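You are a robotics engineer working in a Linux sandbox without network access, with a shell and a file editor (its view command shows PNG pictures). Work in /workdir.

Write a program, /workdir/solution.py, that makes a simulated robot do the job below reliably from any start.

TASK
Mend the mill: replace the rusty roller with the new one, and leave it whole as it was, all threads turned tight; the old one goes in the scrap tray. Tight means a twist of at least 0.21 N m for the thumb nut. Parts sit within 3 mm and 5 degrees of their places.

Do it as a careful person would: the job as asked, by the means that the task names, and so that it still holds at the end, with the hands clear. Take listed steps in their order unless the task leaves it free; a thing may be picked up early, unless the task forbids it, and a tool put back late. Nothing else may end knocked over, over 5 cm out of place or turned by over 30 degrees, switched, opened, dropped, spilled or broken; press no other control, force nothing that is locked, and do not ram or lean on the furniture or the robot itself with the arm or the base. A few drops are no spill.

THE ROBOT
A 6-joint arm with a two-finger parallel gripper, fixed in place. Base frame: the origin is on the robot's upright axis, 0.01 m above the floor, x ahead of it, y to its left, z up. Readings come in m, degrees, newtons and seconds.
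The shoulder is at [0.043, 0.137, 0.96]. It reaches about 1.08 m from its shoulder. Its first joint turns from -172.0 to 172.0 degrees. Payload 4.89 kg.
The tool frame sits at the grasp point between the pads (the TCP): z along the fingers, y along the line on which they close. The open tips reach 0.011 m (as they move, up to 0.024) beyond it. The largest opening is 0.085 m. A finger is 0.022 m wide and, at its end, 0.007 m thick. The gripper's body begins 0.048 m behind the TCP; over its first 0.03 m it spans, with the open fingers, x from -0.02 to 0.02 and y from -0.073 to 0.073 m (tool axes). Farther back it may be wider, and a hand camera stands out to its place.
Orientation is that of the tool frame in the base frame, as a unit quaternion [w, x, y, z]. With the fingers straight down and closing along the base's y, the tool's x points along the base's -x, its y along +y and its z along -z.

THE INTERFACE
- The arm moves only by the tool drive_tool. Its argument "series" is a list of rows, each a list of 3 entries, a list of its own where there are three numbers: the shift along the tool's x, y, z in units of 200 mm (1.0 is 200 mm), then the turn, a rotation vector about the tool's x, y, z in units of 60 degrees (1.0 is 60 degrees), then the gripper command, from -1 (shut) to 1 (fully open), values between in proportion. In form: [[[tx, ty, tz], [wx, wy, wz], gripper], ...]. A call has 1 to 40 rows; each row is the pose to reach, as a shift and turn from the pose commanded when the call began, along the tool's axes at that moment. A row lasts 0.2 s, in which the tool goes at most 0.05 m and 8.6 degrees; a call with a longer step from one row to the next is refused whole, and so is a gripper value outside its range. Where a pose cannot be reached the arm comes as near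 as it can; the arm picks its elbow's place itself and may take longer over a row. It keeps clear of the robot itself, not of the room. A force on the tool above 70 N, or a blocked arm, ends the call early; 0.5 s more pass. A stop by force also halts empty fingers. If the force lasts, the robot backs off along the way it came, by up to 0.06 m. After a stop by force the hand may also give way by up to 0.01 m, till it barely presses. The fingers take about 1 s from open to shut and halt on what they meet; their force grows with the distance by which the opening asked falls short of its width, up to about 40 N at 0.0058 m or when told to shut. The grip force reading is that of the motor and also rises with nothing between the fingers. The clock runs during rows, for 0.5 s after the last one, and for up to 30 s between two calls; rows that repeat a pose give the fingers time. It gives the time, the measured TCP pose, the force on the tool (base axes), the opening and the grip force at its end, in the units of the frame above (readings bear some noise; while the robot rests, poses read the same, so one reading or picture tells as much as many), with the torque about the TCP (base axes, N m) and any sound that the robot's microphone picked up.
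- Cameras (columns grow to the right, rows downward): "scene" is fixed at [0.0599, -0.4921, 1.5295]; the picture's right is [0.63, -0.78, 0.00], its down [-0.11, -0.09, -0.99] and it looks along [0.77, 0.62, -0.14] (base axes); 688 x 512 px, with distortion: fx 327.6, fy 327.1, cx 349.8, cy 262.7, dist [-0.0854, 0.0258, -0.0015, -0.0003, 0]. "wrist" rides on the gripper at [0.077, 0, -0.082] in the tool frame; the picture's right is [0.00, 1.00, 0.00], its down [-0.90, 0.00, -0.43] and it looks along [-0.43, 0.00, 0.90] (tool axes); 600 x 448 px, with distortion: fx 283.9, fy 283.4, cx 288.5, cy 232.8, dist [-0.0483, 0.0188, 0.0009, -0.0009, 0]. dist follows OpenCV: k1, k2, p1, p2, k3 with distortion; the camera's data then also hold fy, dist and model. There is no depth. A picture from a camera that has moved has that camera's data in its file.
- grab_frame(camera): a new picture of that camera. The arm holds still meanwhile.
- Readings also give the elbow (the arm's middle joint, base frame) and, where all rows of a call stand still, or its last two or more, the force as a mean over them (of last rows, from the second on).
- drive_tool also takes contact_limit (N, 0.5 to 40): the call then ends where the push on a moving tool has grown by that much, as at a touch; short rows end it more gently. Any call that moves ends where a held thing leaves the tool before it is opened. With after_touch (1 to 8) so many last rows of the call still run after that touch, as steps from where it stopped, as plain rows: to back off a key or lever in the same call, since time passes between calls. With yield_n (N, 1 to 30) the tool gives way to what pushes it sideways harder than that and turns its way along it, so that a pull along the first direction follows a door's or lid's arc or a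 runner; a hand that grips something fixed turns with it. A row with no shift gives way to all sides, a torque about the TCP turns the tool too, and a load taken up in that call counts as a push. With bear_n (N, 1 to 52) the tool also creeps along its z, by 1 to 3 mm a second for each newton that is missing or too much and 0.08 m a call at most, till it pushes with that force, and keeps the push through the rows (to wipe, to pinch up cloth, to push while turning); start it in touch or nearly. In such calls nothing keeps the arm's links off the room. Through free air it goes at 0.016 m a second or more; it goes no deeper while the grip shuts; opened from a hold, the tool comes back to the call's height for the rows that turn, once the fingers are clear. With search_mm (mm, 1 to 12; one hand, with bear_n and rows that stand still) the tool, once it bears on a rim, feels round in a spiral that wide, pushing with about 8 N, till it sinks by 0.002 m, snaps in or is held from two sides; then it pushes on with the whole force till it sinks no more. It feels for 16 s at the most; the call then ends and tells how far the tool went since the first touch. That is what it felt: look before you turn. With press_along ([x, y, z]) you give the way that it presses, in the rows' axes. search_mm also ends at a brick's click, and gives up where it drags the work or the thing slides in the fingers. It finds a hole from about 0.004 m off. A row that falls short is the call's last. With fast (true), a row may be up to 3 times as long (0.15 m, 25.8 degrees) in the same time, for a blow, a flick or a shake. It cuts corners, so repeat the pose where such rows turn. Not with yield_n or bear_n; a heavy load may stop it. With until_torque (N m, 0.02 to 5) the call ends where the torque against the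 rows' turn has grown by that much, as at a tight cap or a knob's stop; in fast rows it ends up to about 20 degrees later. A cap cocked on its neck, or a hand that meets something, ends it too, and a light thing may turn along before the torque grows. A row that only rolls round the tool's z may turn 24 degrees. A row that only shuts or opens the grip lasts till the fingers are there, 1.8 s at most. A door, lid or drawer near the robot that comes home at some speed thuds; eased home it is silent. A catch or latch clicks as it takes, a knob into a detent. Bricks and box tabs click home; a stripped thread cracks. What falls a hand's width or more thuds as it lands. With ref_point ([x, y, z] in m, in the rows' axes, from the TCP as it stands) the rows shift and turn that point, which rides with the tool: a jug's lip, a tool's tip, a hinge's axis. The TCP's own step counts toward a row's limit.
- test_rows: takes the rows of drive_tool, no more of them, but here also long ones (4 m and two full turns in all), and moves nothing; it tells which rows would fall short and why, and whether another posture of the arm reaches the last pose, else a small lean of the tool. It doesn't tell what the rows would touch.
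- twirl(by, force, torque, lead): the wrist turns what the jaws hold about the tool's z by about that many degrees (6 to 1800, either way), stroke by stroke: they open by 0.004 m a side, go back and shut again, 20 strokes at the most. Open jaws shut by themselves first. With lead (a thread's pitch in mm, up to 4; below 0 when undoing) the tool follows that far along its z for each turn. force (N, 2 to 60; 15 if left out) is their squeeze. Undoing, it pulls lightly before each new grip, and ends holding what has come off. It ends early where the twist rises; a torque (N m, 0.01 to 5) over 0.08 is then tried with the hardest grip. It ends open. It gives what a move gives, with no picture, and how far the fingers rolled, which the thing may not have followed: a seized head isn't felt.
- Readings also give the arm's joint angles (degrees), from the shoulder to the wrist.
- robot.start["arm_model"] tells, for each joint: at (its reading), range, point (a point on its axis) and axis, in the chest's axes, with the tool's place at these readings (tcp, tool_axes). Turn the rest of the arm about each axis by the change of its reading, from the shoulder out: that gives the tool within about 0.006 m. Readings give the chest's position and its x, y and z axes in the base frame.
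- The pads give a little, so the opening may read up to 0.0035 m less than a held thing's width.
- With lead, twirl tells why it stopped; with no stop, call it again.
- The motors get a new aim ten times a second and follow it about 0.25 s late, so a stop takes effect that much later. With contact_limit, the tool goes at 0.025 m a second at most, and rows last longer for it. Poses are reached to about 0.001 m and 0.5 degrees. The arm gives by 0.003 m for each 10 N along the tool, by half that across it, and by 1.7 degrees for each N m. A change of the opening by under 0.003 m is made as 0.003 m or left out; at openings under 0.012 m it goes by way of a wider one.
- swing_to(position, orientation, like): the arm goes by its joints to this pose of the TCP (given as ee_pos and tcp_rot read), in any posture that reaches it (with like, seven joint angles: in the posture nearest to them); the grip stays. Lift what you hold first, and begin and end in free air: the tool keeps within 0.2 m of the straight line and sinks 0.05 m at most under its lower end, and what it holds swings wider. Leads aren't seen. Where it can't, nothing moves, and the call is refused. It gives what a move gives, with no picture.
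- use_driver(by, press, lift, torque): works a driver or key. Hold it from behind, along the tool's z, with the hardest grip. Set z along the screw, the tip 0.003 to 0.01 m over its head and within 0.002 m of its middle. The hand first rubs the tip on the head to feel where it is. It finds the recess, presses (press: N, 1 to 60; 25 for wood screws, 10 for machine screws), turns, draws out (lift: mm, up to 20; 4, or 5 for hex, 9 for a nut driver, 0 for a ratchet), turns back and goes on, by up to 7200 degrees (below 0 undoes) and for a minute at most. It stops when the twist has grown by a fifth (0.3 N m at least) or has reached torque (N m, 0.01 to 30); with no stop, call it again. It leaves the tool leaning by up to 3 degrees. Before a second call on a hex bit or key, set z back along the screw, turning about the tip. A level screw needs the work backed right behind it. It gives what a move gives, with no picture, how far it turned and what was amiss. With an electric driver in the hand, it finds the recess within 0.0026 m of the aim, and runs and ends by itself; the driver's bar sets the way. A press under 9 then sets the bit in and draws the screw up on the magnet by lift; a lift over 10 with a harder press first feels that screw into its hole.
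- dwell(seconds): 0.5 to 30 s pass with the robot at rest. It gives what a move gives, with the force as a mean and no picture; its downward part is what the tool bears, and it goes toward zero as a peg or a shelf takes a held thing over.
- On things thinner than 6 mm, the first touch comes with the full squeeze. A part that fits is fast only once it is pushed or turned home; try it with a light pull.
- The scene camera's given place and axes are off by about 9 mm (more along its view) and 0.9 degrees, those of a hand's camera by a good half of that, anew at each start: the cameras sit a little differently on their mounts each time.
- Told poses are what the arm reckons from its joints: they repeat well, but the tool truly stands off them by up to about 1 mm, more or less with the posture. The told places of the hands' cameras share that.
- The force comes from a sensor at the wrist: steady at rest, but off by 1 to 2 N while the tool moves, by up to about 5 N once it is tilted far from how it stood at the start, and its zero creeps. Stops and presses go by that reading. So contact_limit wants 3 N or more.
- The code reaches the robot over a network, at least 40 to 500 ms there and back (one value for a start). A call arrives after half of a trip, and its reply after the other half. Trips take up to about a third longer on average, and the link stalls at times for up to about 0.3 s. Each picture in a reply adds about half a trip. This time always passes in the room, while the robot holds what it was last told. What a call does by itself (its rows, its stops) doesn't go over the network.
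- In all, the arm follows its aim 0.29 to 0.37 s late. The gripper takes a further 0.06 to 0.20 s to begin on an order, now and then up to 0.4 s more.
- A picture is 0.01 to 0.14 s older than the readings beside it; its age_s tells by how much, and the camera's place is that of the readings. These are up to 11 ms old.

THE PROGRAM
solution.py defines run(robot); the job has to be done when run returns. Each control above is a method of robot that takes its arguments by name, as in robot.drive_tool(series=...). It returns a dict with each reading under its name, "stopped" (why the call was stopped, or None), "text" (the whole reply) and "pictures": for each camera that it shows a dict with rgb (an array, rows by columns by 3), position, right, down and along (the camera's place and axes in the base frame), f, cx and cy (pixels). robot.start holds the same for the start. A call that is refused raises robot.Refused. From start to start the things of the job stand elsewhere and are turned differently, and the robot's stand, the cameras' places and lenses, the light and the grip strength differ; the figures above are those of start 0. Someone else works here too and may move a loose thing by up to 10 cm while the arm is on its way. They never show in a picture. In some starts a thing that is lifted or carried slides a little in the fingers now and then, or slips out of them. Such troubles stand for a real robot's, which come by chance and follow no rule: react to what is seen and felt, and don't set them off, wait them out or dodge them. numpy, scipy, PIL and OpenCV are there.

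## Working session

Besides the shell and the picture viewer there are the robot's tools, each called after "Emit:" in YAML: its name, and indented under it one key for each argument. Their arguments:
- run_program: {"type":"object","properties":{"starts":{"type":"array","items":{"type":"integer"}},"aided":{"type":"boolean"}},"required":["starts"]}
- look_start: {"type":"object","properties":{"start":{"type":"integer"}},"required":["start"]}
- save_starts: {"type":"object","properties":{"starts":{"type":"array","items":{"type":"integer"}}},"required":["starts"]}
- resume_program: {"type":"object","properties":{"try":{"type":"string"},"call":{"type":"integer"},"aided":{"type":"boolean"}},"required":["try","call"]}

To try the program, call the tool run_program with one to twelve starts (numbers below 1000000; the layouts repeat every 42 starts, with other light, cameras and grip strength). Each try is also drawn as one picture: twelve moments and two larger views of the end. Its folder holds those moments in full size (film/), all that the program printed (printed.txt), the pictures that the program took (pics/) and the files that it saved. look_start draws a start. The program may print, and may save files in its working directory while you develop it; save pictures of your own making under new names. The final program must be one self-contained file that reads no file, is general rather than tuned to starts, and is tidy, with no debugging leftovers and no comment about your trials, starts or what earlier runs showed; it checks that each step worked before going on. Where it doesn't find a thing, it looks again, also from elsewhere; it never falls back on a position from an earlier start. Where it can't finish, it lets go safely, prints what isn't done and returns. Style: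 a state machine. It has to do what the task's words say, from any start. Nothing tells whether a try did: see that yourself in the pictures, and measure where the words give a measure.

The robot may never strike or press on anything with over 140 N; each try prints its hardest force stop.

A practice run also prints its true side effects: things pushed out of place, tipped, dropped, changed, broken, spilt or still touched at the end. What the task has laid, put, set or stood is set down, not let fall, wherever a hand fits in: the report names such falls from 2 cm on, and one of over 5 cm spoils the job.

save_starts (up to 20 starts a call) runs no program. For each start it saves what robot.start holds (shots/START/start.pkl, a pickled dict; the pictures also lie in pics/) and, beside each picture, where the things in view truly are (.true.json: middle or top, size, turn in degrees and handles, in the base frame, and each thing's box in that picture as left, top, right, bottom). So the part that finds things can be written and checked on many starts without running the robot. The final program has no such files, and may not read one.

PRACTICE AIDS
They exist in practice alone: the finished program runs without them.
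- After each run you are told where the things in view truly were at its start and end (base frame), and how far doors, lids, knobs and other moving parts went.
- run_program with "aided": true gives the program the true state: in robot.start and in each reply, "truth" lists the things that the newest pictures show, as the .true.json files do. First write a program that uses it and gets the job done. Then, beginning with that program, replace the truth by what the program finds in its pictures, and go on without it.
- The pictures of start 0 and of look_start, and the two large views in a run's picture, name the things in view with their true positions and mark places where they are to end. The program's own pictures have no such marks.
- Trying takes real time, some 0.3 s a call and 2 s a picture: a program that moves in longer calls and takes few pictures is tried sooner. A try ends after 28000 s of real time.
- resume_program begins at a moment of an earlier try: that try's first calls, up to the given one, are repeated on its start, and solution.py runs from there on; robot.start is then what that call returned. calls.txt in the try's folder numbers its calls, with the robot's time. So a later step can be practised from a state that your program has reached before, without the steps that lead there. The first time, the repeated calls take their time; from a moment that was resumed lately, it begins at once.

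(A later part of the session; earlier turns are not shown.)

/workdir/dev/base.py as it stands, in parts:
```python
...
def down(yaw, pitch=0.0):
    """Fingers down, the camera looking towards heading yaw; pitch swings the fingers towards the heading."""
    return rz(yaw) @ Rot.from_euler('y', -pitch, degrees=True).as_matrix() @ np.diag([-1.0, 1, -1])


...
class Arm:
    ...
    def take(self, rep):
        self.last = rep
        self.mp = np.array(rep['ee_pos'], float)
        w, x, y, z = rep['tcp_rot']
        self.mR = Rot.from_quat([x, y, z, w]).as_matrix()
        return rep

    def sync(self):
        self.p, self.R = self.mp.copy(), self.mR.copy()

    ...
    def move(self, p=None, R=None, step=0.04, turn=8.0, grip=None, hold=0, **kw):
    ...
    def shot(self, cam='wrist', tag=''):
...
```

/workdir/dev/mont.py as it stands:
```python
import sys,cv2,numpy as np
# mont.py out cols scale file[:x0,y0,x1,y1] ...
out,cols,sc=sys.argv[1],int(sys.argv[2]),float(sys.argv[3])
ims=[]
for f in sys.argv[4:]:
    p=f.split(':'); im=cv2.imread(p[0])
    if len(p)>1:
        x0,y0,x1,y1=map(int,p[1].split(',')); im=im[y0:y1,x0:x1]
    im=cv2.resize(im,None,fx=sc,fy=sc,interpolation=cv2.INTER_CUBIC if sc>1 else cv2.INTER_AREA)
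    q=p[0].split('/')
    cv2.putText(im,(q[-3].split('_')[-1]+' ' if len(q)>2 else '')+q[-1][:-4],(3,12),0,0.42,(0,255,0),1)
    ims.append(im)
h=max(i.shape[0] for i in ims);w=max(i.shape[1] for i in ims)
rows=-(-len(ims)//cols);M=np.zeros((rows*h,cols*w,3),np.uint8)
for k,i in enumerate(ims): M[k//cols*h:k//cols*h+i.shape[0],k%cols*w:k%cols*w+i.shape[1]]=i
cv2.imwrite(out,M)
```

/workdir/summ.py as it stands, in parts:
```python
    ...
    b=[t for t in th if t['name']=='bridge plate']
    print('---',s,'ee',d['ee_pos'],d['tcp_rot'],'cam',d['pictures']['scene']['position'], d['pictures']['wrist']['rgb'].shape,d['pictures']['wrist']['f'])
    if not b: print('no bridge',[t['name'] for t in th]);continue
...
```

View /tmp/a.png

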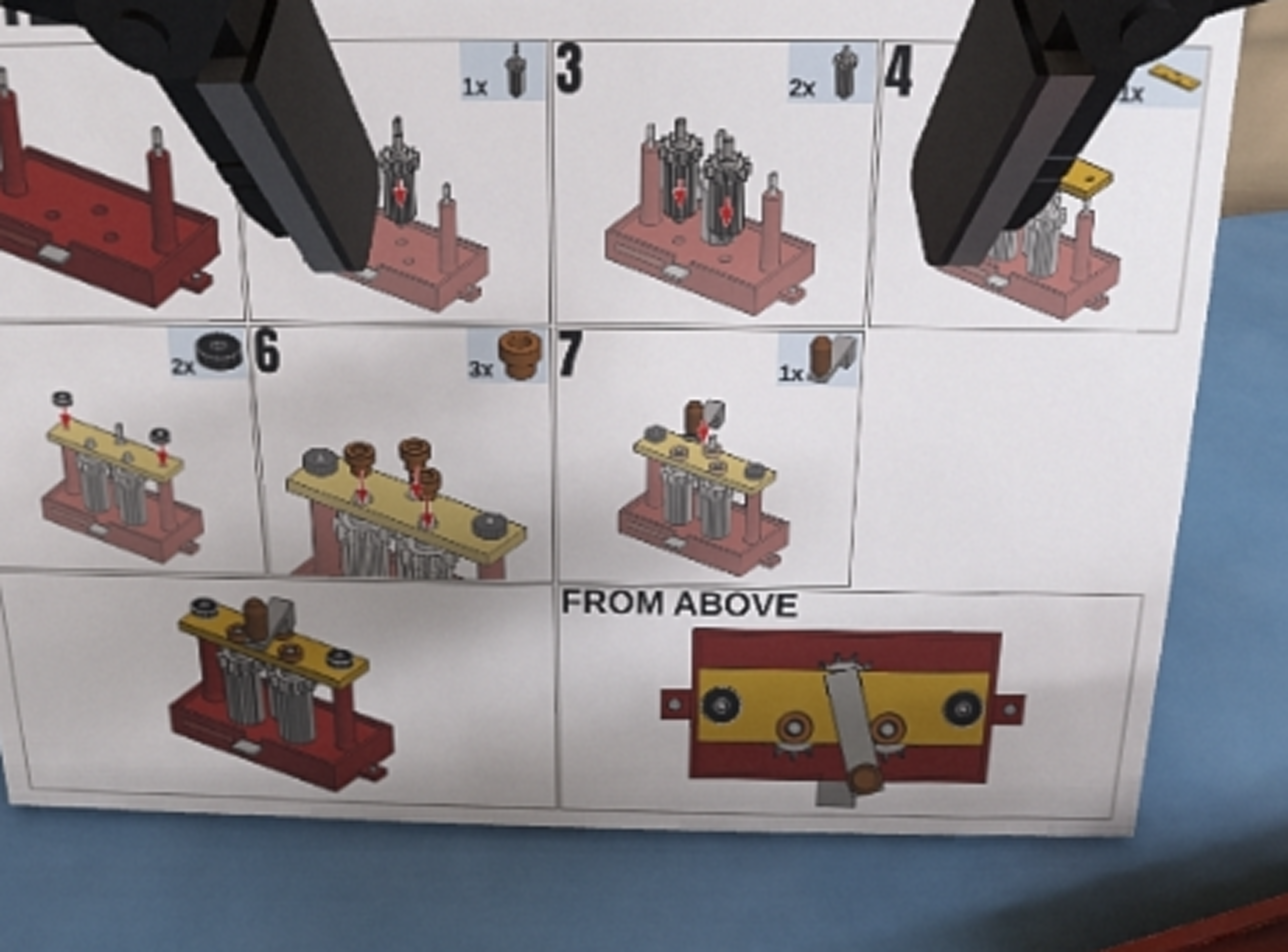

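View /tmp/b.png

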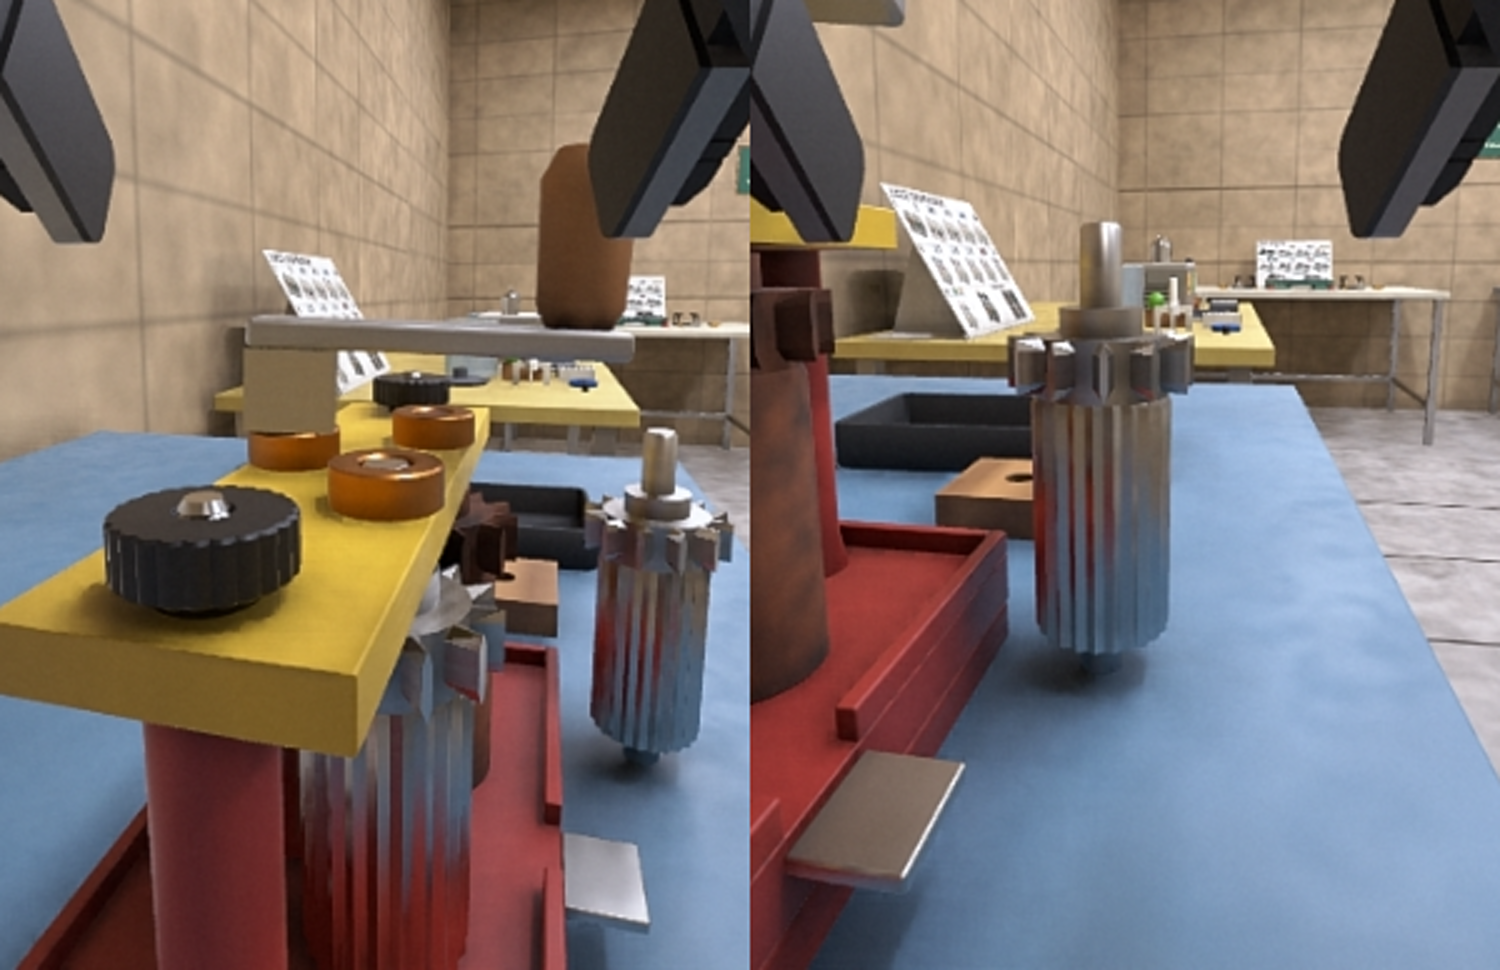

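```bash
cd /workdir; cat > dev/vis0.py <<'E'
import pickle,glob,sys
import numpy as np, cv2
from scipy.spatial.transform import Rotation as Rot
from scipy.optimize import least_squares
from scipy.ndimage import map_coordinates
def rz(d): return Rot.from_euler('z',d,degrees=True).as_matrix()
class View:
    def __init__(s,pic):
        s.pic=pic; s.rgb=pic['rgb']
        U,_,V=np.linalg.svd(np.array([pic['right'],pic['down'],pic['along']]).T)
        s.R0=U@V; s.p0=np.array(pic['position'])*1000
        s.set(np.zeros(10))
    def set(s,c):
        s.R=s.R0@Rot.from_rotvec(c[3:6],degrees=True).as_matrix(); s.p=s.p0+s.R0@c[:3]
        p=s.pic; s.f=np.array([p['f'],p['fy']])*(1+c[6]/100); s.c=np.array([p['cx'],p['cy']])+c[7:9]; s.d=np.array(p['dist'],float); s.d[0]+=c[9]/100
    def proj(s,P):
        q=(np.asarray(P)-s.p)@s.R; x=q[...,0]/q[...,2]; y=q[...,1]/q[...,2]; r=x*x+y*y
        k1,k2,p1,p2,k3=s.d; g=1+r*(k1+r*(k2+r*k3))
        return np.stack([x*g+2*p1*x*y+p2*(r+2*x*x),y*g+p1*(r+2*y*y)+2*p2*x*y],-1)*s.f+s.c
    def ray(s,uv):
        K=np.array([[s.f[0],0,s.c[0]],[0,s.f[1],s.c[1]],[0,0,1]])
        q=cv2.undistortPoints(np.array(uv,float).reshape(-1,1,2),K,s.d)[:,0]
        return np.c_[q,np.ones(len(q))]@s.R.T
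    def plane(s,o,ex,ey,xr,yr,res):
        X,Y=np.meshgrid(np.arange(xr[0],xr[1],res),np.arange(yr[1],yr[0],-res))
        uv=s.proj(o+X[...,None]*ex+Y[...,None]*ey).astype(np.float32)
        return cv2.remap(s.rgb,uv[...,0],uv[...,1],cv2.INTER_CUBIC)
def grid(v,o,ex,ey,xr,yr,res,step=10):
    im=v.plane(np.array(o,float),np.array(ex,float),np.array(ey,float),xr,yr,res)[...,::-1].copy(); g=im.copy()
    for x in range(int(np.ceil(xr[0]/step))*step,xr[1],step):
        u=int(round((x-xr[0])/res)); cv2.line(g,(u,0),(u,im.shape[0]),(0,255,0),1); cv2.putText(im,str(x),(u+1,10),0,0.38,(0,255,0))
    for y in range(int(np.ceil(yr[0]/step))*step,yr[1],step):
        u=int(round((yr[1]-y)/res)); cv2.line(g,(0,u),(im.shape[1],u),(0,255,0),1); cv2.putText(im,str(y),(0,u-1),0,0.38,(0,255,0))
    return cv2.addWeighted(im,0.75,g,0.25,0)
def load(d): return [View(pickle.load(open(f,'rb'))) for f in sorted(glob.glob(d+'/shot_*.pkl'))]
def box_edges(v,m,L=105,Wd=29):
    c=(v.p-m[:3])@rz(m[3]); P=[];T=[];N=[]
    for ax,h,o in((0,L,Wd),(1,Wd,L)):
        for sg in(-1,1):
            t=np.arange(-o+3,o-2,2.0); p=np.zeros((len(t),3)); p[:,ax]=sg*h; p[:,1-ax]=t; p[:,2]=-6 if sg*c[ax]>h else 6
            n=np.zeros(3);n[ax]=sg; tt=np.zeros(3);tt[1-ax]=1
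            P.append(p);T.append(np.tile(tt,(len(t),1)));N.append(np.tile(n,(len(t),1)))
    return map(np.vstack,(P,T,N))
def fit(vs,m,sig=(5,5,5,.6,.6,.6,1e-3,1e-3,1e-3,1e-3),verbose=True):
    x=np.r_[m,np.zeros(10),0,0,0]
    for rng in(14,6,3,2):
        obs=[]
        for v in vs:
            v.set(x[4:14]); f=v.rgb.astype(float); Y=f[...,1]-f[...,2]
            P,T,N=box_edges(v,x); M=rz(x[3]); Pw=P@M.T+x[:3]
            u=v.proj(Pw); t=v.proj(Pw+T@M.T)-u; n=np.c_[t[:,1],-t[:,0]]; n/=np.linalg.norm(n,axis=1)[:,None]
            n*=np.sign(((v.proj(Pw+N@M.T)-u)*n).sum(1))[:,None]
            s=np.arange(-rng-2,rng+2.01,.25); q=u[:,None]+s[None,:,None]*n[:,None]
            pr=map_coordinates(cv2.GaussianBlur(Y,(0,0),0.8),[q[...,1],q[...,0]],order=3,cval=np.nan)
            g=np.nan_to_num(pr[:,:-8]-pr[:,8:]); k=g[:,1:-1].argmax(1)+1; i=np.arange(len(k))
            a,b,c=g[i,k-1],g[i,k],g[i,k+1]; d=s[k+4]+.25*np.clip(.5*(a-c)/(a-2*b+c-1e-9),-1,1)
            ok=(b>30)&(abs(d)<rng)
            obs.append((P[ok],N[ok],(u+d[:,None]*n)[ok],n[ok]))
        def res(x,split=False):
            r=[]
            for v,(P,N,q,n) in zip(vs,obs):
                v.set(x[4:14]); r.append(((v.proj((P+N*[x[15],x[16],0])@rz(x[3]).T+x[:3])-q)*n).sum(1)+x[14])
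            if split: return r
            return np.r_[np.concatenate(r),x[4:14]/sig*.3,x[14]/3,x[15:]/1]
        x=least_squares(res,x,loss='soft_l1',f_scale=.3).x
    if verbose: print(np.round(x,2),[(len(r),round(float(np.median(abs(r))),2)) for r in res(x,True)])
    return x
if __name__=='__main__':
    np.set_printoptions(suppress=True,linewidth=200)
    A=load('runs/005_start1');B=load('runs/006_start1')
    m=[80,723,877,3]
    fit(B[2:6],m); fit(B[2:6]+[A[0],A[2],A[3],A[4]],m)
    fit(B[2:6],m,(5,5,5,.6,.6,.6,1,2,2,1)); x=fit(B[2:6]+[A[0],A[2],A[3],A[4]],m,(5,5,5,.6,.6,.6,1,2,2,1))
    np.save('dev/x1.npy',x)
    for v in A+B:
        p,R=v.pic['tool']; print(np.round(R.T@(v.p0-p*1000),1),np.round(R.T@v.R0[:,2],4))
E
python3 dev/vis0.py
```

```text
[ 81.14 723.29 890.89   3.49  -0.73   2.09 -16.99   0.43   0.34  -0.23  -0.    -0.     0.    -0.    -1.52   0.29   0.9 ] [(187, 0.12), (200, 0.08), (174, 0.09), (117, 0.13)]
[ 80.69 723.02 877.66   2.61   0.23  -4.19  -6.86   0.23   0.03   0.59  -0.    -0.     0.    -0.    -0.37   0.32   0.21] [(186, 0.12), (200, 0.13), (174, 0.09), (113, 0.22), (186, 0.13), (198, 0.21), (172, 0.14), (127, 0.19)]
[ 81.03 723.25 888.89   3.49  -0.75   0.33  -0.7    1.57   0.31  -0.23  -6.26  -0.28  -6.39  -1.88  -0.64   0.13   0.29] [(187, 0.1), (200, 0.07), (174, 0.07), (116, 0.13)]
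[ 80.73 723.01 877.69   2.62   0.06  -4.35  -6.53  -0.4   -0.14   0.59   0.04  -1.08   2.93  -1.53  -0.2    0.17   0.04] [(186, 0.09), (199, 0.13), (174, 0.07), (114, 0.21), (186, 0.11), (198, 0.25), (172, 0.11), (127, 0.14)]
[ 75.8  -0.3 -83. ] [-0.4295 -0.0016  0.9031]
[ 75.9  -0.4 -83.1] [-0.4298  0.0007  0.9029]
[ 75.8  -0.3 -82.7] [-0.4303 -0.0012  0.9027]
[ 76.   -0.1 -82.9] [-0.431   0.0016  0.9024]
[ 76.   -0.  -82.8] [-0.4303  0.0002  0.9027]
[ 76.1  -0.1 -83.3] [-0.429  -0.0003  0.9033]
[ 76.   -0.  -82.8] [-0.4309 -0.0003  0.9024]
[ 76.1  -0.1 -83. ] [-0.4311  0.0007  0.9023]
[ 76.1  -0.4 -82.8] [-0.4343  0.0008  0.9008]
[ 76.   -0.2 -82.6] [-0.4309 -0.0001  0.9024]
[ 75.5  -0.2 -82.7] [-0.4297 -0.0001  0.903 ]
[ 75.8  -0.4 -83. ] [-0.4285  0.0001  0.9035]
[ 75.8  -0.3 -82.8] [-0.429   0.0014  0.9033]
[ 75.8  -0.5 -82.7] [-0.4311  0.0017  0.9023]
```

```bash
cd /workdir; cat > dev/ex3.py <<'E'

def run(robot):
    a = Arm(robot)
    c = np.array([0.0807,0.7230,0.8775]); yaw = 2.62; M = rz(yaw)
    def W(x, y, z): return c + M @ np.array([x, y, z]) / 1000
    def P(t, r):
        a.take(r)
        print(t, r['clock'], np.round(M.T@(a.mp-c)*1000,1).tolist(), r['contact_force'], r['torque'], r['gripper_width'], r['gripper_force'], r['stopped'], [l for l in r['text'].split('\n') if l.split(':')[0] not in ('clock','ee_pos','tcp_rot','contact_force','torque','gripper_width','gripper_force','joint angles','elbow','chest position','chest axes',"joints allow a turn about the tool's z of")])
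    def D(h, p=0): return down(yaw+h, p)
    a.move(W(-60,-20,200), D(90))
    for w in (0.0, 0.025):
        a.move(W(-58,12,50), D(0), grip=w, hold=3)
        P('touch', a.move(W(-58,12,20), step=0.001, contact_limit=4))
        a.move(W(-58,12,50))
    a.move(W(-58,12,150), grip=0.045)
    a.move(W(0,17,150), D(105))
    P('over', a.move(W(0,17,70))); a.shot()
    P('down', a.move(W(0,17,44), contact_limit=5)); a.shot()
    P('grip', a.move(grip=0.0)); a.shot()
    for z in (48, 54, 62, 75):
        P('up', a.move(W(0,17,z), step=0.002, hold=2))
    a.shot()
    a.move(W(0,17,130))
    a.move(W(-190,-40,130))
    P('low', a.move(W(-190,-40,-90), hold=2))
    P('touch', a.move(W(-190,-40,-120), step=0.002, contact_limit=4)); a.shot()
    P('open', a.move(grip=0.045)); a.shot()
    a.move(W(-190,-40,130)); a.shot()
    a.move(W(0,17,100), D(90)); a.shot()
    a.move(W(-88,0,60), grip=0.045)
    P('nut', a.move(W(-88,0,31), contact_limit=5)); a.shot()
    P('grip', a.move(grip=0.0)); a.shot()
    for k in range(3):
        P('twirl', robot.twirl(by=-360, force=40, lead=-1.25)); a.sync()
        print([t for t in a.shot()['truth'] if t['name']=='thumb nut'])
E
cat dev/base.py dev/ex3.py > solution.py
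```

```text
(no output)
```

Emit:
run_program:
  starts: [1]
  aided: true

```text
start 1: the program ran to its end; ended at 184 s after 42 calls; force stops 0; side effects: none; picture: runs/007_start1/film.png
truly, at the start (base frame, m): drive roller middle [0.08, 0.74, 0.836], turned 18.0 degrees; roller middle [0.047, 0.704, 0.825], turned 3.0 degrees; roller middle [0.183, 0.634, 0.81], turned -136.0 degrees; bridge plate middle [0.08, 0.723, 0.877], turned 3.0 degrees; bronze bush middle [0.047, 0.704, 0.882], turned 3.0 degrees; bronze bush middle [0.115, 0.708, 0.882], turned 3.0 degrees; mill crank middle [0.092, 0.701, 0.931], turned -72.0 degrees; thumb nut middle [-0.008, 0.719, 0.89], turned 3.0 degrees; thumb nut middle [0.168, 0.727, 0.89], turned 3.0 degrees; rusty roller middle [0.115, 0.708, 0.825], turned 3.0 degrees; scrap tray top [0.422, 0.75, 0.746], turned 5.0 degrees
truly, at the end (base frame, m): drive roller middle [0.08, 0.74, 0.836], turned 18.0 degrees; roller middle [0.047, 0.704, 0.825], turned 3.0 degrees; roller middle [0.183, 0.634, 0.81], turned -136.0 degrees; bridge plate middle [0.08, 0.723, 0.877], turned 3.0 degrees; bronze bush middle [0.08, 0.74, 0.882], turned 3.0 degrees; bronze bush middle [0.047, 0.704, 0.882], turned 3.0 degrees; bronze bush middle [0.115, 0.708, 0.882], turned 3.0 degrees; mill crank middle [-0.095, 0.635, 0.772], turned -73.0 degrees; thumb nut middle [-0.008, 0.719, 0.894], turned 2.0 degrees; thumb nut middle [0.168, 0.727, 0.89], turned 3.0 degrees; rusty roller middle [0.115, 0.708, 0.825], turned 3.0 degrees; scrap tray top [0.422, 0.75, 0.746], turned 5.0 degrees; leaflet middle [-0.159, 0.953, 0.875], turned -12.0 degrees
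16.4, 53.9] [0.9, 0.4, -1.8] [-0.07, 0.11, -0.01] 0.024 43.2 None ['mean force: [0.83, 0.46, -1.55]']
up 37.1 [-0.4, 16.4, 61.9] [-0.4, 0.0, -0.6] [0.04, -0.04, -0.01] 0.024 42.6 None ['mean force: [-0.41, -0.1, -0.71]']
up 39.7 [-0.2, 15.9, 74.9] [0.3, 0.7, -1.6] [-0.07, 0.06, -0.01] 0.024 42.7 None ['mean force: [0.21, 0.39, -1.36]']
low 45.2 [-189.9, -39.7, -90.8] [0.0, 0.0, -0.9] [0.03, 0.02, 0.02] 0.024 43.2 None ['mean force: [0.17, 0.23, -1.06]']
touch 48.2 [-189.8, -39.3, -106.9] [-0.2, 0.7, 0.4] [-0.09, -0.02, 0.02] 0.024 43.3 stopped in row 12: the force on the tool changed by as much as was asked; the commanded pose now lies on the row's line, as far along as the tool got ["stopped in row 12: the force on the tool changed by as much as was asked; the commanded pose now lies on the row's line, as far along as the tool got"]
open 49.9 [-189.8, -39.3, -107.0] [-0.1, 0.3, 0.1] [-0.06, -0.01, 0.02] 0.0453 0.0 None ['mean force: [-0.16, 0.6, 0.11]']
nut 57.7 [-88.2, 0.9, 30.8] [-0.7, 0.4, 0.6] [-0.06, -0.1, 0.01] 0.0453 0.0 None []
grip 59.4 [-88.2, 0.9, 30.8] [-0.8, -0.3, 1.6] [-0.04, -0.33, 0.1] 0.0288 43.1 None ['mean force: [-0.36, 0.44, 0.87]']
twirl 100.3 [-88.5, -0.2, 31.8] [-0.9, 0.0, -0.2] [-0.02, -0.12, -0.01] 0.0435 0.0 None ['mean force: [-0.5, -0.1, -0.15]', 'fingers rolled: -360.0', 'strokes: 4']
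[{'name': 'thumb nut', 'centre': [-0.008, 0.719, 0.891], 'size': [0.029, 0.029, 0.014], 'yaw': 2.0, 'tilt': 0, 'foot_top_z': [0.884, 0.898]}, {'name': 'thumb nut', 'centre': [0.168, 0.727, 0.89], 'size': [0.029, 0.029, 0.014], 'yaw': 3.0, 'tilt': 0, 'foot_top_z': [0.883, 0.897]}]
twirl 141.4 [-88.5, 0.0, 32.9] [-0.4, 0.4, -0.3] [-0.06, -0.07, -0.01] 0.0435 0.0 None ['mean force: [-0.57, 0.25, 0.04]', 'fingers rolled: -360.0', 'strokes: 4']
[{'name': 'thumb nut', 'centre': [-0.008, 0.719, 0.893], 'size': [0.029, 0.029, 0.014], 'yaw': 2.0, 'tilt': 0, 'foot_top_z': [0.886, 0.9]}, {'name': 'thumb nut', 'centre': [0.168, 0.727, 0.89], 'size': [0.029, 0.029, 0.014], 'yaw': 3.0, 'tilt': 0, 'foot_top_z': [0.883, 0.897]}]
twirl 183.8 [-88.5, 0.2, 34.0] [0.1, -0.5, 0.7] [0.07, 0.02, 0.0] 0.0435 0.1 None ['mean force: [-0.01, -0.57, 0.53]', 'fingers rolled: -360.0', 'strokes: 4']
[{'name': 'thumb nut', 'centre': [-0.008, 0.719, 0.894], 'size': [0.029, 0.029, 0.014], 'yaw': 2.0, 'tilt': 0, 'foot_top_z': [0.887, 0.901]}, {'name': 'thumb nut', 'centre': [0.168, 0.727, 0.89], 'size': [0.029, 0.029, 0.014], 'yaw': 3.0, 'tilt': 0, 'foot_top_z': [0.883, 0.897]}]
```

```bash
cd /workdir; R=runs/007_start1; head -8 $R/printed.txt | cut -c1-200; tail -3 $R/calls.txt; python3 dev/mont.py /tmp/a.png 4 1 $(ls $R/pics/*_wrist.png | tail -n +2 | sed -n '1p;3,8p;10p;13p' | head -8 | sed 's/$/:110,130,470,448/')
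```

```text
touch 12.2 [-57.9, 11.5, 29.6] [-0.2, -0.4, 1.2] [0.08, -0.04, 0.02] 0.0 31.9 stopped in row 23: the force on the tool changed by as much as was asked; the commanded pose now lies on the row's line, a
touch 20.3 [-57.9, 12.4, 29.7] [0.0, -0.1, 0.8] [0.0, 0.0, 0.02] 0.0249 0.1 stopped in row 25: the force on the tool changed by as much as was asked; the commanded pose now lies on the row's line, as 
over 27.5 [-0.1, 16.7, 70.3] [-0.3, 0.2, 0.5] [-0.03, -0.04, 0.01] 0.0447 0.1 None []
down 29.5 [-0.4, 16.4, 44.1] [0.0, -0.8, 0.3] [0.09, -0.02, 0.02] 0.0447 0.0 None []
grip 31.2 [-0.3, 16.4, 44.2] [0.3, -0.1, 0.2] [0.04, -0.01, 0.05] 0.024 42.7 None ['mean force: [0.12, -0.44, 0.35]']
up 33.1 [-0.7, 16.3, 48.0] [0.3, -0.2, -1.0] [0.01, 0.06, -0.01] 0.024 42.4 None ['mean force: [0.11, -0.25, -0.94]']
up 35.1 [-0.2, 16.4, 53.9] [0.9, 0.4, -1.8] [-0.07, 0.11, -0.01] 0.024 43.2 None ['mean force: [0.83, 0.46, -1.55]']
up 37.1 [-0.4, 16.4, 61.9] [-0.4, 0.0, -0.6] [0.04, -0.04, -0.01] 0.024 42.6 None ['mean force: [-0.41, -0.1, -0.71]']
40 141.5 s grab_frame
41 183.8 s twirl
42 183.9 s grab_frame
```

View /tmp/a.png

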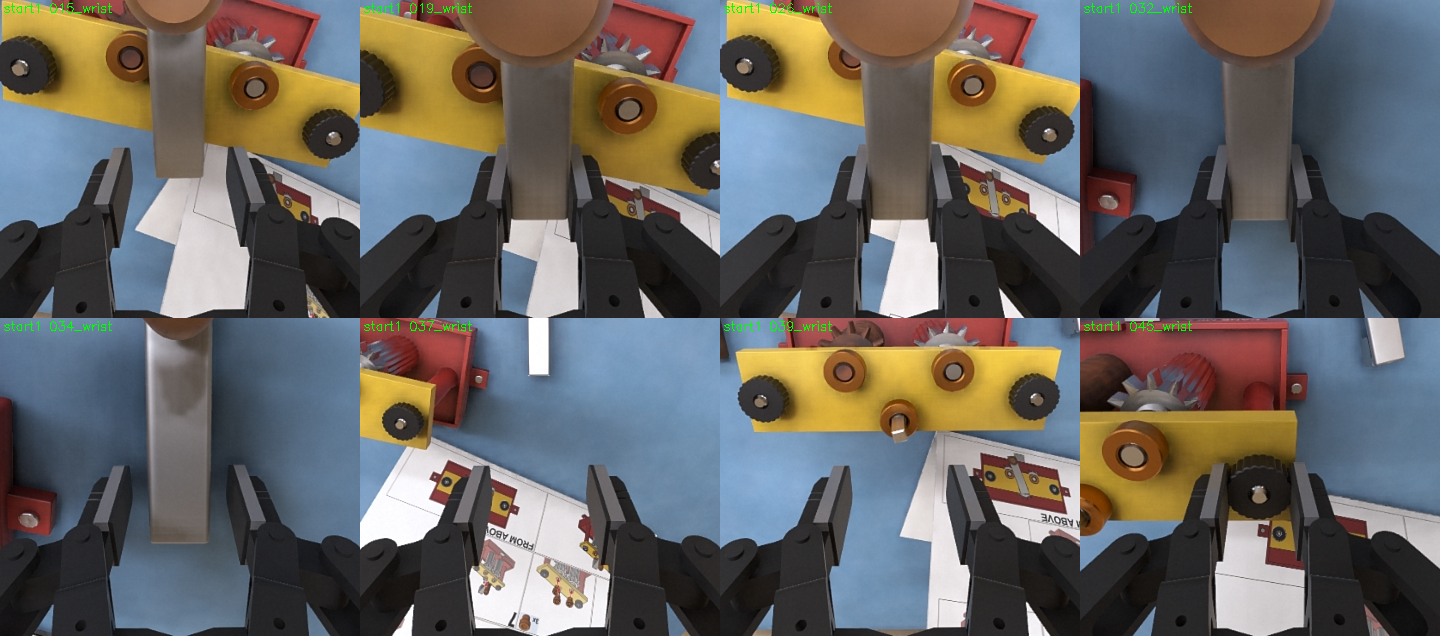

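```bash
cd /workdir; cat > dev/pre.py <<'E'

def setup(robot):
    global a, c, yaw, M
    a = Arm(robot); a.grip = robot.start['gripper_width']/0.085*2-1 if robot.start['gripper_force'] < 5 else -1.0
    a.grip = min(a.grip, 1.0)
    c = np.array([0.0807,0.7230,0.8775]); yaw = 2.62; M = rz(yaw)
def W(x, y, z): return c + M @ np.array([x, y, z]) / 1000
def P(t, r):
    a.take(r)
    print(t, r['clock'], np.round(M.T@(a.mp-c)*1000,1).tolist(), r['contact_force'], r['torque'], r['gripper_width'], r['gripper_force'], [l[:150] for l in r['text'].split('\n') if l.split(':')[0] not in ('clock','ee_pos','tcp_rot','contact_force','torque','gripper_width','gripper_force','joint angles','elbow','chest position','chest axes',"joints allow a turn about the tool's z of")])
    return r
def D(h, p=0): return down(yaw+h, p)
def TR(*names):
    print('   ', [(t['name'], np.round(M.T@(np.array(t['centre'])-c)*1000,1).tolist(), t['yaw']-round(yaw), t['tilt']) for t in a.shot()['truth'] if any(n in t['name'] for n in names)])
E
cat > dev/ex4.py <<'E'

def run(robot):
    setup(robot)
    for k in range(3):
        r = P('twirl', robot.twirl(by=-1800, force=20, lead=-1.4)); a.sync(); TR('nut')
        if r['gripper_force'] > 3: break
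    a.grip = -1
    P('up', a.move(W(-88,0,70), step=0.004)); TR('nut')
    a.move(W(-170,50,70)); a.move(W(-170,50,-95))
    P('touch', a.move(W(-170,50,-120), step=0.002, contact_limit=4))
    a.move(grip=0.045); TR('nut')
    a.move(W(-170,50,70)); a.move(W(-88,0,60)); a.shot(); a.move(W(-88,0,90)); a.move(W(88,0,90)); a.move(W(88,0,50)); a.move(W(88,0,31), contact_limit=5)
    for k in range(3):
        r = P('twirl', robot.twirl(by=-1800, force=30, lead=-1.4)); a.sync(); TR('nut')
        if r['gripper_force'] > 3: break
    a.grip = -1
    P('up', a.move(W(88,0,70), step=0.004)); TR('nut')
    a.move(W(170,90,70)); a.move(W(170,90,-95))
    P('touch', a.move(W(170,90,-120), step=0.002, contact_limit=4))
    a.move(grip=0.045); TR('nut')
    a.move(W(170,90,70))
E
cat dev/base.py dev/pre.py dev/ex4.py > solution.py
```

```text
(no output)
```

Emit:
resume_program:
  try: "007_start1"
  call: 42
  aided: true

```text
start 1: the program ran to its end; ended at 520 s after 32 calls; force stops 0; side effects: none; picture: runs/008_start1/film.png
truly, at the start (base frame, m): drive roller middle [0.08, 0.74, 0.836], turned 18.0 degrees; roller middle [0.047, 0.704, 0.825], turned 3.0 degrees; roller middle [0.183, 0.634, 0.81], turned -136.0 degrees; bridge plate middle [0.08, 0.723, 0.877], turned 3.0 degrees; bronze bush middle [0.047, 0.704, 0.882], turned 3.0 degrees; bronze bush middle [0.115, 0.708, 0.882], turned 3.0 degrees; mill crank middle [0.092, 0.701, 0.931], turned -72.0 degrees; thumb nut middle [-0.008, 0.719, 0.89], turned 3.0 degrees; thumb nut middle [0.168, 0.727, 0.89], turned 3.0 degrees; rusty roller middle [0.115, 0.708, 0.825], turned 3.0 degrees; scrap tray top [0.422, 0.75, 0.746], turned 5.0 degrees
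truly, at the end (base frame, m): drive roller middle [0.08, 0.74, 0.836], turned 18.0 degrees; roller middle [0.047, 0.704, 0.825], turned 3.0 degrees; roller middle [0.183, 0.634, 0.81], turned -136.0 degrees; bridge plate middle [0.08, 0.723, 0.877], turned 3.0 degrees; bronze bush middle [0.08, 0.74, 0.882], turned 3.0 degrees; bronze bush middle [0.047, 0.704, 0.882], turned 3.0 degrees; bronze bush middle [0.115, 0.708, 0.882], turned 3.0 degrees; mill crank middle [-0.095, 0.635, 0.772], turned -73.0 degrees; thumb nut middle [-0.091, 0.766, 0.749], turned 141.0 degrees; thumb nut middle [0.168, 0.727, 0.898], turned -19.0 degrees; rusty roller middle [0.115, 0.708, 0.825], turned 3.0 degrees; scrap tray top [0.422, 0.75, 0.746], turned 5.0 degrees; scrap tray middle [0.422, 0.75, 0.757], turned 5.0 degrees; leaflet middle [-0.159, 0.953, 0.875], turned -12.0 degrees
twirl 256.9 [-88.2, 0.3, 37.4] [0.1, 0.1, 0.3] [-0.03, 0.0, 0.01] 0.0435 0.2 ['mean force: [-0.03, -0.26, 0.25]', 'fingers rolled: -860.0', 'strokes: 6']
    [('thumb nut', [-88.8, 0.1, 19.5], 139.0, 0), ('thumb nut', [87.4, 0.0, 12.5], 0.0, 0)]
twirl 290.2 [-88.7, 0.1, 43.8] [0.6, -0.4, -0.7] [0.05, 0.08, -0.02] 0.0288 42.6 ['fingers rolled: -360.0', 'strokes: 3', 'stopped: it has come off its thread and is still held']
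    [('thumb nut', [-88.8, 0.1, 25.5], 138.0, 1), ('thumb nut', [87.4, 0.0, 12.5], 0.0, 0)]
up 292.5 [-87.8, 0.1, 69.8] [0.4, -0.5, -0.3] [0.06, 0.05, -0.01] 0.0288 43.2 []
    [('thumb nut', [-87.8, 0.0, 51.5], 138.0, 1), ('thumb nut', [87.4, 0.0, 12.5], 0.0, 0)]
touch 298.7 [-169.8, 50.3, -110.1] [0.9, -0.5, 1.3] [0.09, 0.13, 0.02] 0.0288 42.5 ["stopped in row 11: the force on the tool changed by as much as was asked; the commanded pose now lies on the row's line, as far along as the tool got"]
    [('thumb nut', [-169.6, 50.8, -128.5], 138.0, 0), ('thumb nut', [87.4, 0.0, 12.5], 0.0, 0)]
twirl 375.1 [87.6, 0.3, 33.8] [-0.1, -0.4, -0.7] [0.04, -0.03, 0.0] 0.0444 0.0 ['mean force: [-0.24, -0.4, -0.67]', 'fingers rolled: -710.0', 'strokes: 5']
    [('thumb nut', [-169.6, 50.8, -128.5], 138.0, 0), ('thumb nut', [87.4, 0.0, 15.5], -11.0, 0)]
twirl 441.1 [87.7, -0.0, 36.2] [0.8, -0.6, -0.3] [0.07, 0.1, -0.01] 0.0444 0.0 ['mean force: [0.7, -0.54, -0.33]', 'fingers rolled: -720.0', 'strokes: 5']
    [('thumb nut', [-169.6, 50.8, -128.5], 138.0, 0), ('thumb nut', [87.4, 0.0, 17.5], -12.0, 0)]
twirl 507.8 [87.7, 0.2, 39.7] [-0.3, -0.7, 0.1] [0.09, -0.05, -0.01] 0.0444 0.1 ['mean force: [-0.29, -0.82, 0.07]', 'fingers rolled: -720.0', 'strokes: 5']
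    [('thumb nut', [-169.6, 50.8, -128.5], 138.0, 0), ('thumb nut', [87.4, 0.0, 20.5], -14.0, 0)]
up 510.1 [87.9, -0.1, 69.2] [-0.1, -0.1, -0.2] [0.02, -0.03, -0.02] 0.0 30.8 ['stopped in row 8: the held thing left the tool; the commanded pose is now the measured one']
    [('thumb nut', [-169.6, 50.8, -128.5], 138.0, 0), ('thumb nut', [87.4, 0.0, 20.5], -22.0, 0)]
touch 516.5 [170.4, 90.0, -111.0] [0.1, -0.3, 0.8] [0.09, -0.03, 0.01] 0.0 30.7 ["stopped in row 12: the force on the tool changed by as much as was asked; the commanded pose now lies on the row's line, as far along as the tool got"]
    [('thumb nut', [-169.6, 50.8, -128.5], 138.0, 0), ('thumb nut', [87.4, 0.0, 20.5], -22.0, 0)]
```

```bash
cd /workdir; tail -2 runs/008_start1/calls.txt; head -2 runs/008_start1/calls.txt; cat > dev/ex5.py <<'E'

def run(robot):
    setup(robot)
    a.move(W(88,0,70), grip=0.045); a.move(W(88,0,39), contact_limit=5)
    for k in range(3):
        r = P('twirl', robot.twirl(by=-1800, force=30, lead=-1.25)); a.sync(); TR('nut')
        if r['gripper_force'] > 3: break
    a.grip = -1
    a.move(W(88,0,70), step=0.004)
    a.move(W(170,90,70)); a.move(W(170,90,-95))
    a.move(W(170,90,-120), step=0.002, contact_limit=4)
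    a.move(grip=0.04)
    a.move(W(170,90,70))
    a.move(W(34,-17,70)); a.move(W(34,-17,31), contact_limit=5)
    P('grip', a.move(grip=0.0))
    for z in (33, 36, 40, 48, 70):
        P('up', a.move(W(34,-17,z), step=0.002, hold=2))
    TR('bush','roller')
    a.move(W(34,-17,50))
    P('back', a.move(W(34,-17,29), step=0.002, contact_limit=6)); TR('bush','roller')
    a.move(grip=0.045); a.move(W(34,-17,80)); a.move(W(0,0,80), D(0), grip=0.08)
    a.shot()
    P('down', a.move(W(0,0,14), contact_limit=5))
    P('grip', a.move(grip=0.0)); a.shot()
    for z in (17, 22, 28, 36, 45, 60, 80):
        P('up', a.move(W(0,0,z), step=0.002, hold=2))
    TR('bush','roller','bridge')
E
cat dev/base.py dev/pre.py dev/ex5.py > solution.py
```

```text
73 518.2 s grab_frame
74 520.0 s drive_tool
1 3.1 s drive_tool
2 6.9 s drive_tool
```

Emit:
resume_program:
  try: "008_start1"
  call: 74
  aided: true

```text
start 1: the program ran to its end; ended at 610 s after 37 calls; force stops 5, the hardest at 78 N; side effects: none; picture: runs/009_start1/film.png
truly, at the start (base frame, m): drive roller middle [0.08, 0.74, 0.836], turned 18.0 degrees; roller middle [0.047, 0.704, 0.825], turned 3.0 degrees; roller middle [0.183, 0.634, 0.81], turned -136.0 degrees; bridge plate middle [0.08, 0.723, 0.877], turned 3.0 degrees; bronze bush middle [0.047, 0.704, 0.882], turned 3.0 degrees; bronze bush middle [0.115, 0.708, 0.882], turned 3.0 degrees; mill crank middle [0.092, 0.701, 0.931], turned -72.0 degrees; thumb nut middle [-0.008, 0.719, 0.89], turned 3.0 degrees; thumb nut middle [0.168, 0.727, 0.89], turned 3.0 degrees; rusty roller middle [0.115, 0.708, 0.825], turned 3.0 degrees; scrap tray top [0.422, 0.75, 0.746], turned 5.0 degrees
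truly, at the end (base frame, m): drive roller middle [0.08, 0.74, 0.836], turned 18.0 degrees; roller middle [0.047, 0.704, 0.825], turned 3.0 degrees; roller middle [0.183, 0.634, 0.81], turned -136.0 degrees; bridge plate middle [0.08, 0.723, 0.877], turned 3.0 degrees; bronze bush middle [0.08, 0.74, 0.883], turned 3.0 degrees; bronze bush middle [0.047, 0.704, 0.882], turned 3.0 degrees; bronze bush middle [0.114, 0.709, 0.89], turned 3.0 degrees; mill crank middle [-0.095, 0.635, 0.772], turned -73.0 degrees; thumb nut middle [-0.091, 0.766, 0.749], turned 141.0 degrees; thumb nut middle [0.247, 0.822, 0.749], turned 161.0 degrees; rusty roller middle [0.115, 0.708, 0.825], turned 2.0 degrees; scrap tray top [0.422, 0.75, 0.746], turned 5.0 degrees; leaflet middle [-0.159, 0.953, 0.875], turned -12.0 degrees; scrap tray middle [0.422, 0.75, 0.757], turned 5.0 degrees
.6, 13.5], 0.0, 0), ('rusty roller', [33.6, -16.6, -52.5], 0.0, 0)]
down 581.9 [25.1, -12.6, 28.5] [0.1, -0.2, 1.1] [-0.01, 0.02, 0.03] 0.0807 0.7 ["stopped in row 2: the force on the tool changed by as much as was asked; the commanded pose now lies on the row's line, as far along as the tool got"]
grip 583.9 [31.6, -14.5, 31.2] [14.8, -3.7, 7.0] [-0.15, -0.4, 0.03] 0.0255 42.5 ['mean force: [6.47, -2.03, 7.67]']
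up 587.3 [31.4, -13.5, 30.8] [8.4, -5.7, 4.5] [0.06, -0.02, 0.01] 0.0255 42.2 ['stops so far: 1, the hardest at 76 N', 'stopped in row 14: the force on the tool passed its limit at 76 N (the readings are from after the stop); the commanded pose is now the measured one']
up 591.0 [31.1, -13.3, 31.0] [7.3, -6.2, 5.1] [0.12, 0.13, 0.01] 0.0255 43.0 ['stops so far: 2, the hardest at 78 N', 'stopped in row 15: the force on the tool passed its limit at 78 N (the readings are from after the stop); the commanded pose is now the measured one']
up 594.5 [30.6, -12.8, 31.2] [7.7, -5.0, 5.1] [0.16, 0.13, 0.02] 0.0255 43.2 ['stops so far: 3, the hardest at 78 N', 'stopped in row 15: the force on the tool passed its limit at 76 N (the readings are from after the stop); the commanded pose is now the measured one']
up 598.1 [30.5, -12.6, 32.0] [7.1, -3.7, 0.5] [0.02, 0.12, 0.0] 0.0261 42.8 ['stops so far: 4, the hardest at 78 N', 'stopped in row 16: the force on the tool passed its limit at 75 N (the readings are from after the stop); the commanded pose is now the measured one']
up 602.0 [29.5, -11.7, 35.3] [5.4, -2.8, 2.6] [-0.13, 0.03, -0.05] 0.0261 42.7 ['stops so far: 5, the hardest at 78 N', 'stopped in row 17: the force on the tool passed its limit at 74 N (the readings are from after the stop); the commanded pose is now the measured one']
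up 606.0 [3.0, -1.6, 54.8] [0.1, -1.3, -0.5] [0.15, -0.03, 0.02] 0.0 23.9 ['stops so far: 5, the hardest at 78 N', 'stopped in row 18: the held thing left the tool; the commanded pose is now the measured one']
up 609.8 [-0.2, 0.1, 80.3] [0.4, -0.5, -0.8] [0.02, -0.02, -0.02] 0.0 23.4 ['mean force: [0.18, -0.28, -0.68]', 'stops so far: 5, the hardest at 78 N']
    [('drive roller', [0.1, 17.0, -41.5], 15.0, 0), ('roller', [-34.5, -17.4, -52.5], 0.0, 0), ('roller', [98.1, -93.6, -67.5], -139.0, 0), ('bridge plate', [-0.7, 0.0, -0.5], 0.0, 0), ('bronze bush', [0.1, 17.0, 5.5], 0.0, 3), ('bronze bush', [-34.5, -17.4, 4.5], 0.0, 0), ('bronze bush', [32.6, -15.5, 12.5], 0.0, 1), ('rusty roller', [33.6, -16.6, -52.5], -1.0, 1)]
```

```bash
cd /workdir; head -14 runs/009_start1/printed.txt | cut -c1-420; sed -n '75,105p' runs/009_start1/calls.txt | tr '\n' ';'
```

```text
twirl 542.7 [86.8, -0.3, 45.0] [0.4, -0.6, -0.9] [0.08, 0.05, -0.01] 0.0288 42.9 ['fingers rolled: -180.0', 'strokes: 2', 'stopped: it has come off its thread and is still held']
    [('thumb nut', [-169.6, 50.8, -128.5], 138.0, 0), ('thumb nut', [87.4, 0.0, 25.5], 158.0, 1)]
grip 560.0 [34.2, -17.2, 30.8] [-1.0, 0.7, 0.4] [0.03, -0.03, 0.0] 0.0255 42.7 ['mean force: [-0.61, 0.47, 0.1]']
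up 561.6 [34.4, -16.9, 31.3] [-0.3, 0.8, -3.3] [0.0, 0.0, 0.01] 0.0255 42.8 ['mean force: [-0.56, 0.79, -3.09]']
up 563.2 [34.2, -16.9, 34.9] [-0.4, -0.2, -4.4] [0.02, -0.07, -0.01] 0.0255 42.8 ['mean force: [-0.65, 0.06, -4.37]']
up 565.0 [34.1, -17.0, 39.0] [0.5, 1.1, -2.2] [-0.01, 0.09, -0.03] 0.0255 41.9 ['mean force: [0.19, 0.99, -2.45]']
up 567.1 [34.1, -17.0, 47.3] [0.3, -0.4, -1.2] [0.06, 0.03, 0.0] 0.0255 42.9 ['mean force: [0.43, -0.03, -1.29]']
up 570.5 [34.3, -17.5, 69.3] [-0.1, 0.4, -0.8] [-0.06, -0.03, -0.02] 0.0255 42.9 ['mean force: [-0.08, 0.2, -0.63]']
    [('drive roller', [0.1, 17.0, -41.5], 15.0, 0), ('roller', [-34.5, -17.4, -52.5], 0.0, 0), ('roller', [98.1, -93.6, -67.5], -139.0, 0), ('bronze bush', [0.1, 17.0, 4.5], -1.0, 0), ('bronze bush', [-34.5, -17.4, 4.5], -1.0, 0), ('bronze bush', [33.5, -17.6, 43.5], 0.0, 0), ('rusty roller', [33.6, -16.6, -52.5], 0.0, 0)]
back 574.1 [34.0, -17.0, 39.4] [0.0, 0.5, 0.4] [0.03, -0.01, 0.01] 0.0255 42.9 ["stopped in row 9: the force on the tool changed by as much as was asked; the commanded pose now lies on the row's line, as far along as the tool got"]
    [('drive roller', [0.1, 17.0, -41.5], 15.0, 0), ('roller', [-34.5, -17.4, -52.5], 0.0, 0), ('roller', [98.1, -93.6, -67.5], -139.0, 0), ('bronze bush', [0.1, 17.0, 4.5], -1.0, 0), ('bronze bush', [-34.5, -17.4, 4.5], -1.0, 0), ('bronze bush', [33.5, -17.6, 13.5], 0.0, 0), ('rusty roller', [33.6, -16.6, -52.5], 0.0, 0)]
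down 581.9 [25.1, -12.6, 28.5] [0.1, -0.2, 1.1] [-0.01, 0.02, 0.03] 0.0807 0.7 ["stopped in row 2: the force on the tool changed by as much as was asked; the commanded pose now lies on the row's line, as far along as the tool got"]
grip 583.9 [31.6, -14.5, 31.2] [14.8, -3.7, 7.0] [-0.15, -0.4, 0.03] 0.0255 42.5 ['mean force: [6.47, -2.03, 7.67]']
up 587.3 [31.4, -13.5, 30.8] [8.4, -5.7, 4.5] [0.06, -0.02, 0.01] 0.0255 42.2 ['stops so far: 1, the hardest at 76 N', 'stopped in row 14: the force on the tool passed its limit at 76 N (the readings are from after the stop); the commanded pose is now the measured one']
75 521.6 s drive_tool;76 523.6 s drive_tool;77 542.7 s twirl;78 542.8 s grab_frame;79 545.0 s drive_tool;80 546.6 s drive_tool;81 548.4 s drive_tool;82 551.1 s drive_tool;83 552.5 s drive_tool;84 554.3 s drive_tool;85 556.1 s drive_tool;86 558.4 s drive_tool;87 560.0 s drive_tool;88 561.6 s drive_tool;89 563.2 s drive_tool;90 565.0 s drive_tool;91 567.1 s drive_tool;92 570.5 s drive_tool;93 570.6 s grab_frame;94 571.7 s drive_tool;95 574.1 s drive_tool;96 574.2 s grab_frame;97 575.6 s drive_tool;98 576.8 s drive_tool;99 578.6 s drive_tool;100 578.7 s grab_frame;101 581.9 s drive_tool;102 583.9 s drive_tool;103 584.0 s grab_frame;104 587.3 s drive_tool;105 591.0 s drive_tool;
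```

```bash
cd /workdir; cat > dev/ex6.py <<'E'

def run(robot):
    setup(robot)
    P('press', a.move(W(34,-17,29), step=0.001, contact_limit=20)); TR('bush')
    P('o', a.move(grip=0.045)); P('u', a.move(W(34,-17,80))); r = P('t', a.move(W(0,0,80), D(0), grip=0.08))
    a.shot()
    if r['stopped']: return
    r = P('down', a.move(W(0,0,16), step=0.005, contact_limit=5)); a.shot()
    if r['stopped']: return
    P('grip', a.move(grip=0.0)); a.shot()
    for z in (19, 24, 30, 36, 45, 60, 80):
        if P('up', a.move(W(0,0,z), step=0.002, hold=2, contact_limit=30))['stopped']: break
    TR('bush','roller','bridge')
E
cat dev/base.py dev/pre.py dev/ex6.py > solution.py
```

```text
(no output)
```

Emit:
resume_program:
  try: "009_start1"
  call: 96
  aided: true

```text
start 1: the program ran to its end; ended at 586 s after 8 calls; force stops 0; side effects: mill bush drive is still touched; picture: runs/010_start1/film.png
truly, at the start (base frame, m): drive roller middle [0.08, 0.74, 0.836], turned 18.0 degrees; roller middle [0.047, 0.704, 0.825], turned 3.0 degrees; roller middle [0.183, 0.634, 0.81], turned -136.0 degrees; bridge plate middle [0.08, 0.723, 0.877], turned 3.0 degrees; bronze bush middle [0.047, 0.704, 0.882], turned 3.0 degrees; bronze bush middle [0.115, 0.708, 0.882], turned 3.0 degrees; mill crank middle [0.092, 0.701, 0.931], turned -72.0 degrees; thumb nut middle [-0.008, 0.719, 0.89], turned 3.0 degrees; thumb nut middle [0.168, 0.727, 0.89], turned 3.0 degrees; rusty roller middle [0.115, 0.708, 0.825], turned 3.0 degrees; scrap tray top [0.422, 0.75, 0.746], turned 5.0 degrees
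truly, at the end (base frame, m): drive roller middle [0.08, 0.74, 0.836], turned 18.0 degrees; roller middle [0.183, 0.634, 0.81], turned -136.0 degrees; bridge plate middle [0.081, 0.723, 0.877], turned 2.0 degrees; bronze bush middle [0.08, 0.74, 0.882], turned 2.0 degrees; bronze bush middle [0.047, 0.704, 0.882], turned 2.0 degrees; bronze bush middle [0.115, 0.708, 0.888], turned 3.0 degrees; thumb nut middle [-0.091, 0.766, 0.749], turned 141.0 degrees; thumb nut middle [0.247, 0.822, 0.749], turned 161.0 degrees; rusty roller middle [0.115, 0.708, 0.825], turned 3.0 degrees; scrap tray top [0.422, 0.75, 0.746], turned 5.0 degrees; scrap tray middle [0.422, 0.75, 0.757], turned 5.0 degrees; leaflet middle [-0.159, 0.953, 0.875], turned -12.0 degrees
press 577.2 [34.3, -16.7, 36.2] [-0.8, 0.1, 12.9] [-0.01, 0.04, 0.02] 0.0255 43.0 []
    [('bronze bush', [0.1, 17.0, 4.5], -1.0, 0), ('bronze bush', [-34.5, -17.4, 4.5], -1.0, 0), ('bronze bush', [33.6, -16.6, 10.5], 0.0, 0)]
o 579.6 [34.3, -16.7, 36.1] [-0.1, 0.2, -0.3] [-0.05, -0.03, 0.01] 0.0447 0.0 ['mean force: [-0.04, 0.44, -0.08]']
u 580.8 [34.3, -17.1, 80.3] [-0.6, 0.2, -1.1] [-0.03, -0.11, -0.01] 0.0447 0.0 []
t 582.6 [24.4, -13.3, 80.0] [0.0, 0.6, 0.4] [-0.09, -0.03, 0.0] 0.0807 0.1 ['out of reach, approached as far as the arm can: row 5 (row 5: joint 6 at its end (1 is at the shoulder); short by 0.0 m and 9.0 degrees)']
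down 585.9 [25.3, -12.7, 28.7] [0.4, -0.3, 0.8] [0.02, 0.03, -0.01] 0.0807 0.6 ["stopped in row 13: the force on the tool changed by as much as was asked; the commanded pose now lies on the row's line, as far along as the tool got"]
```

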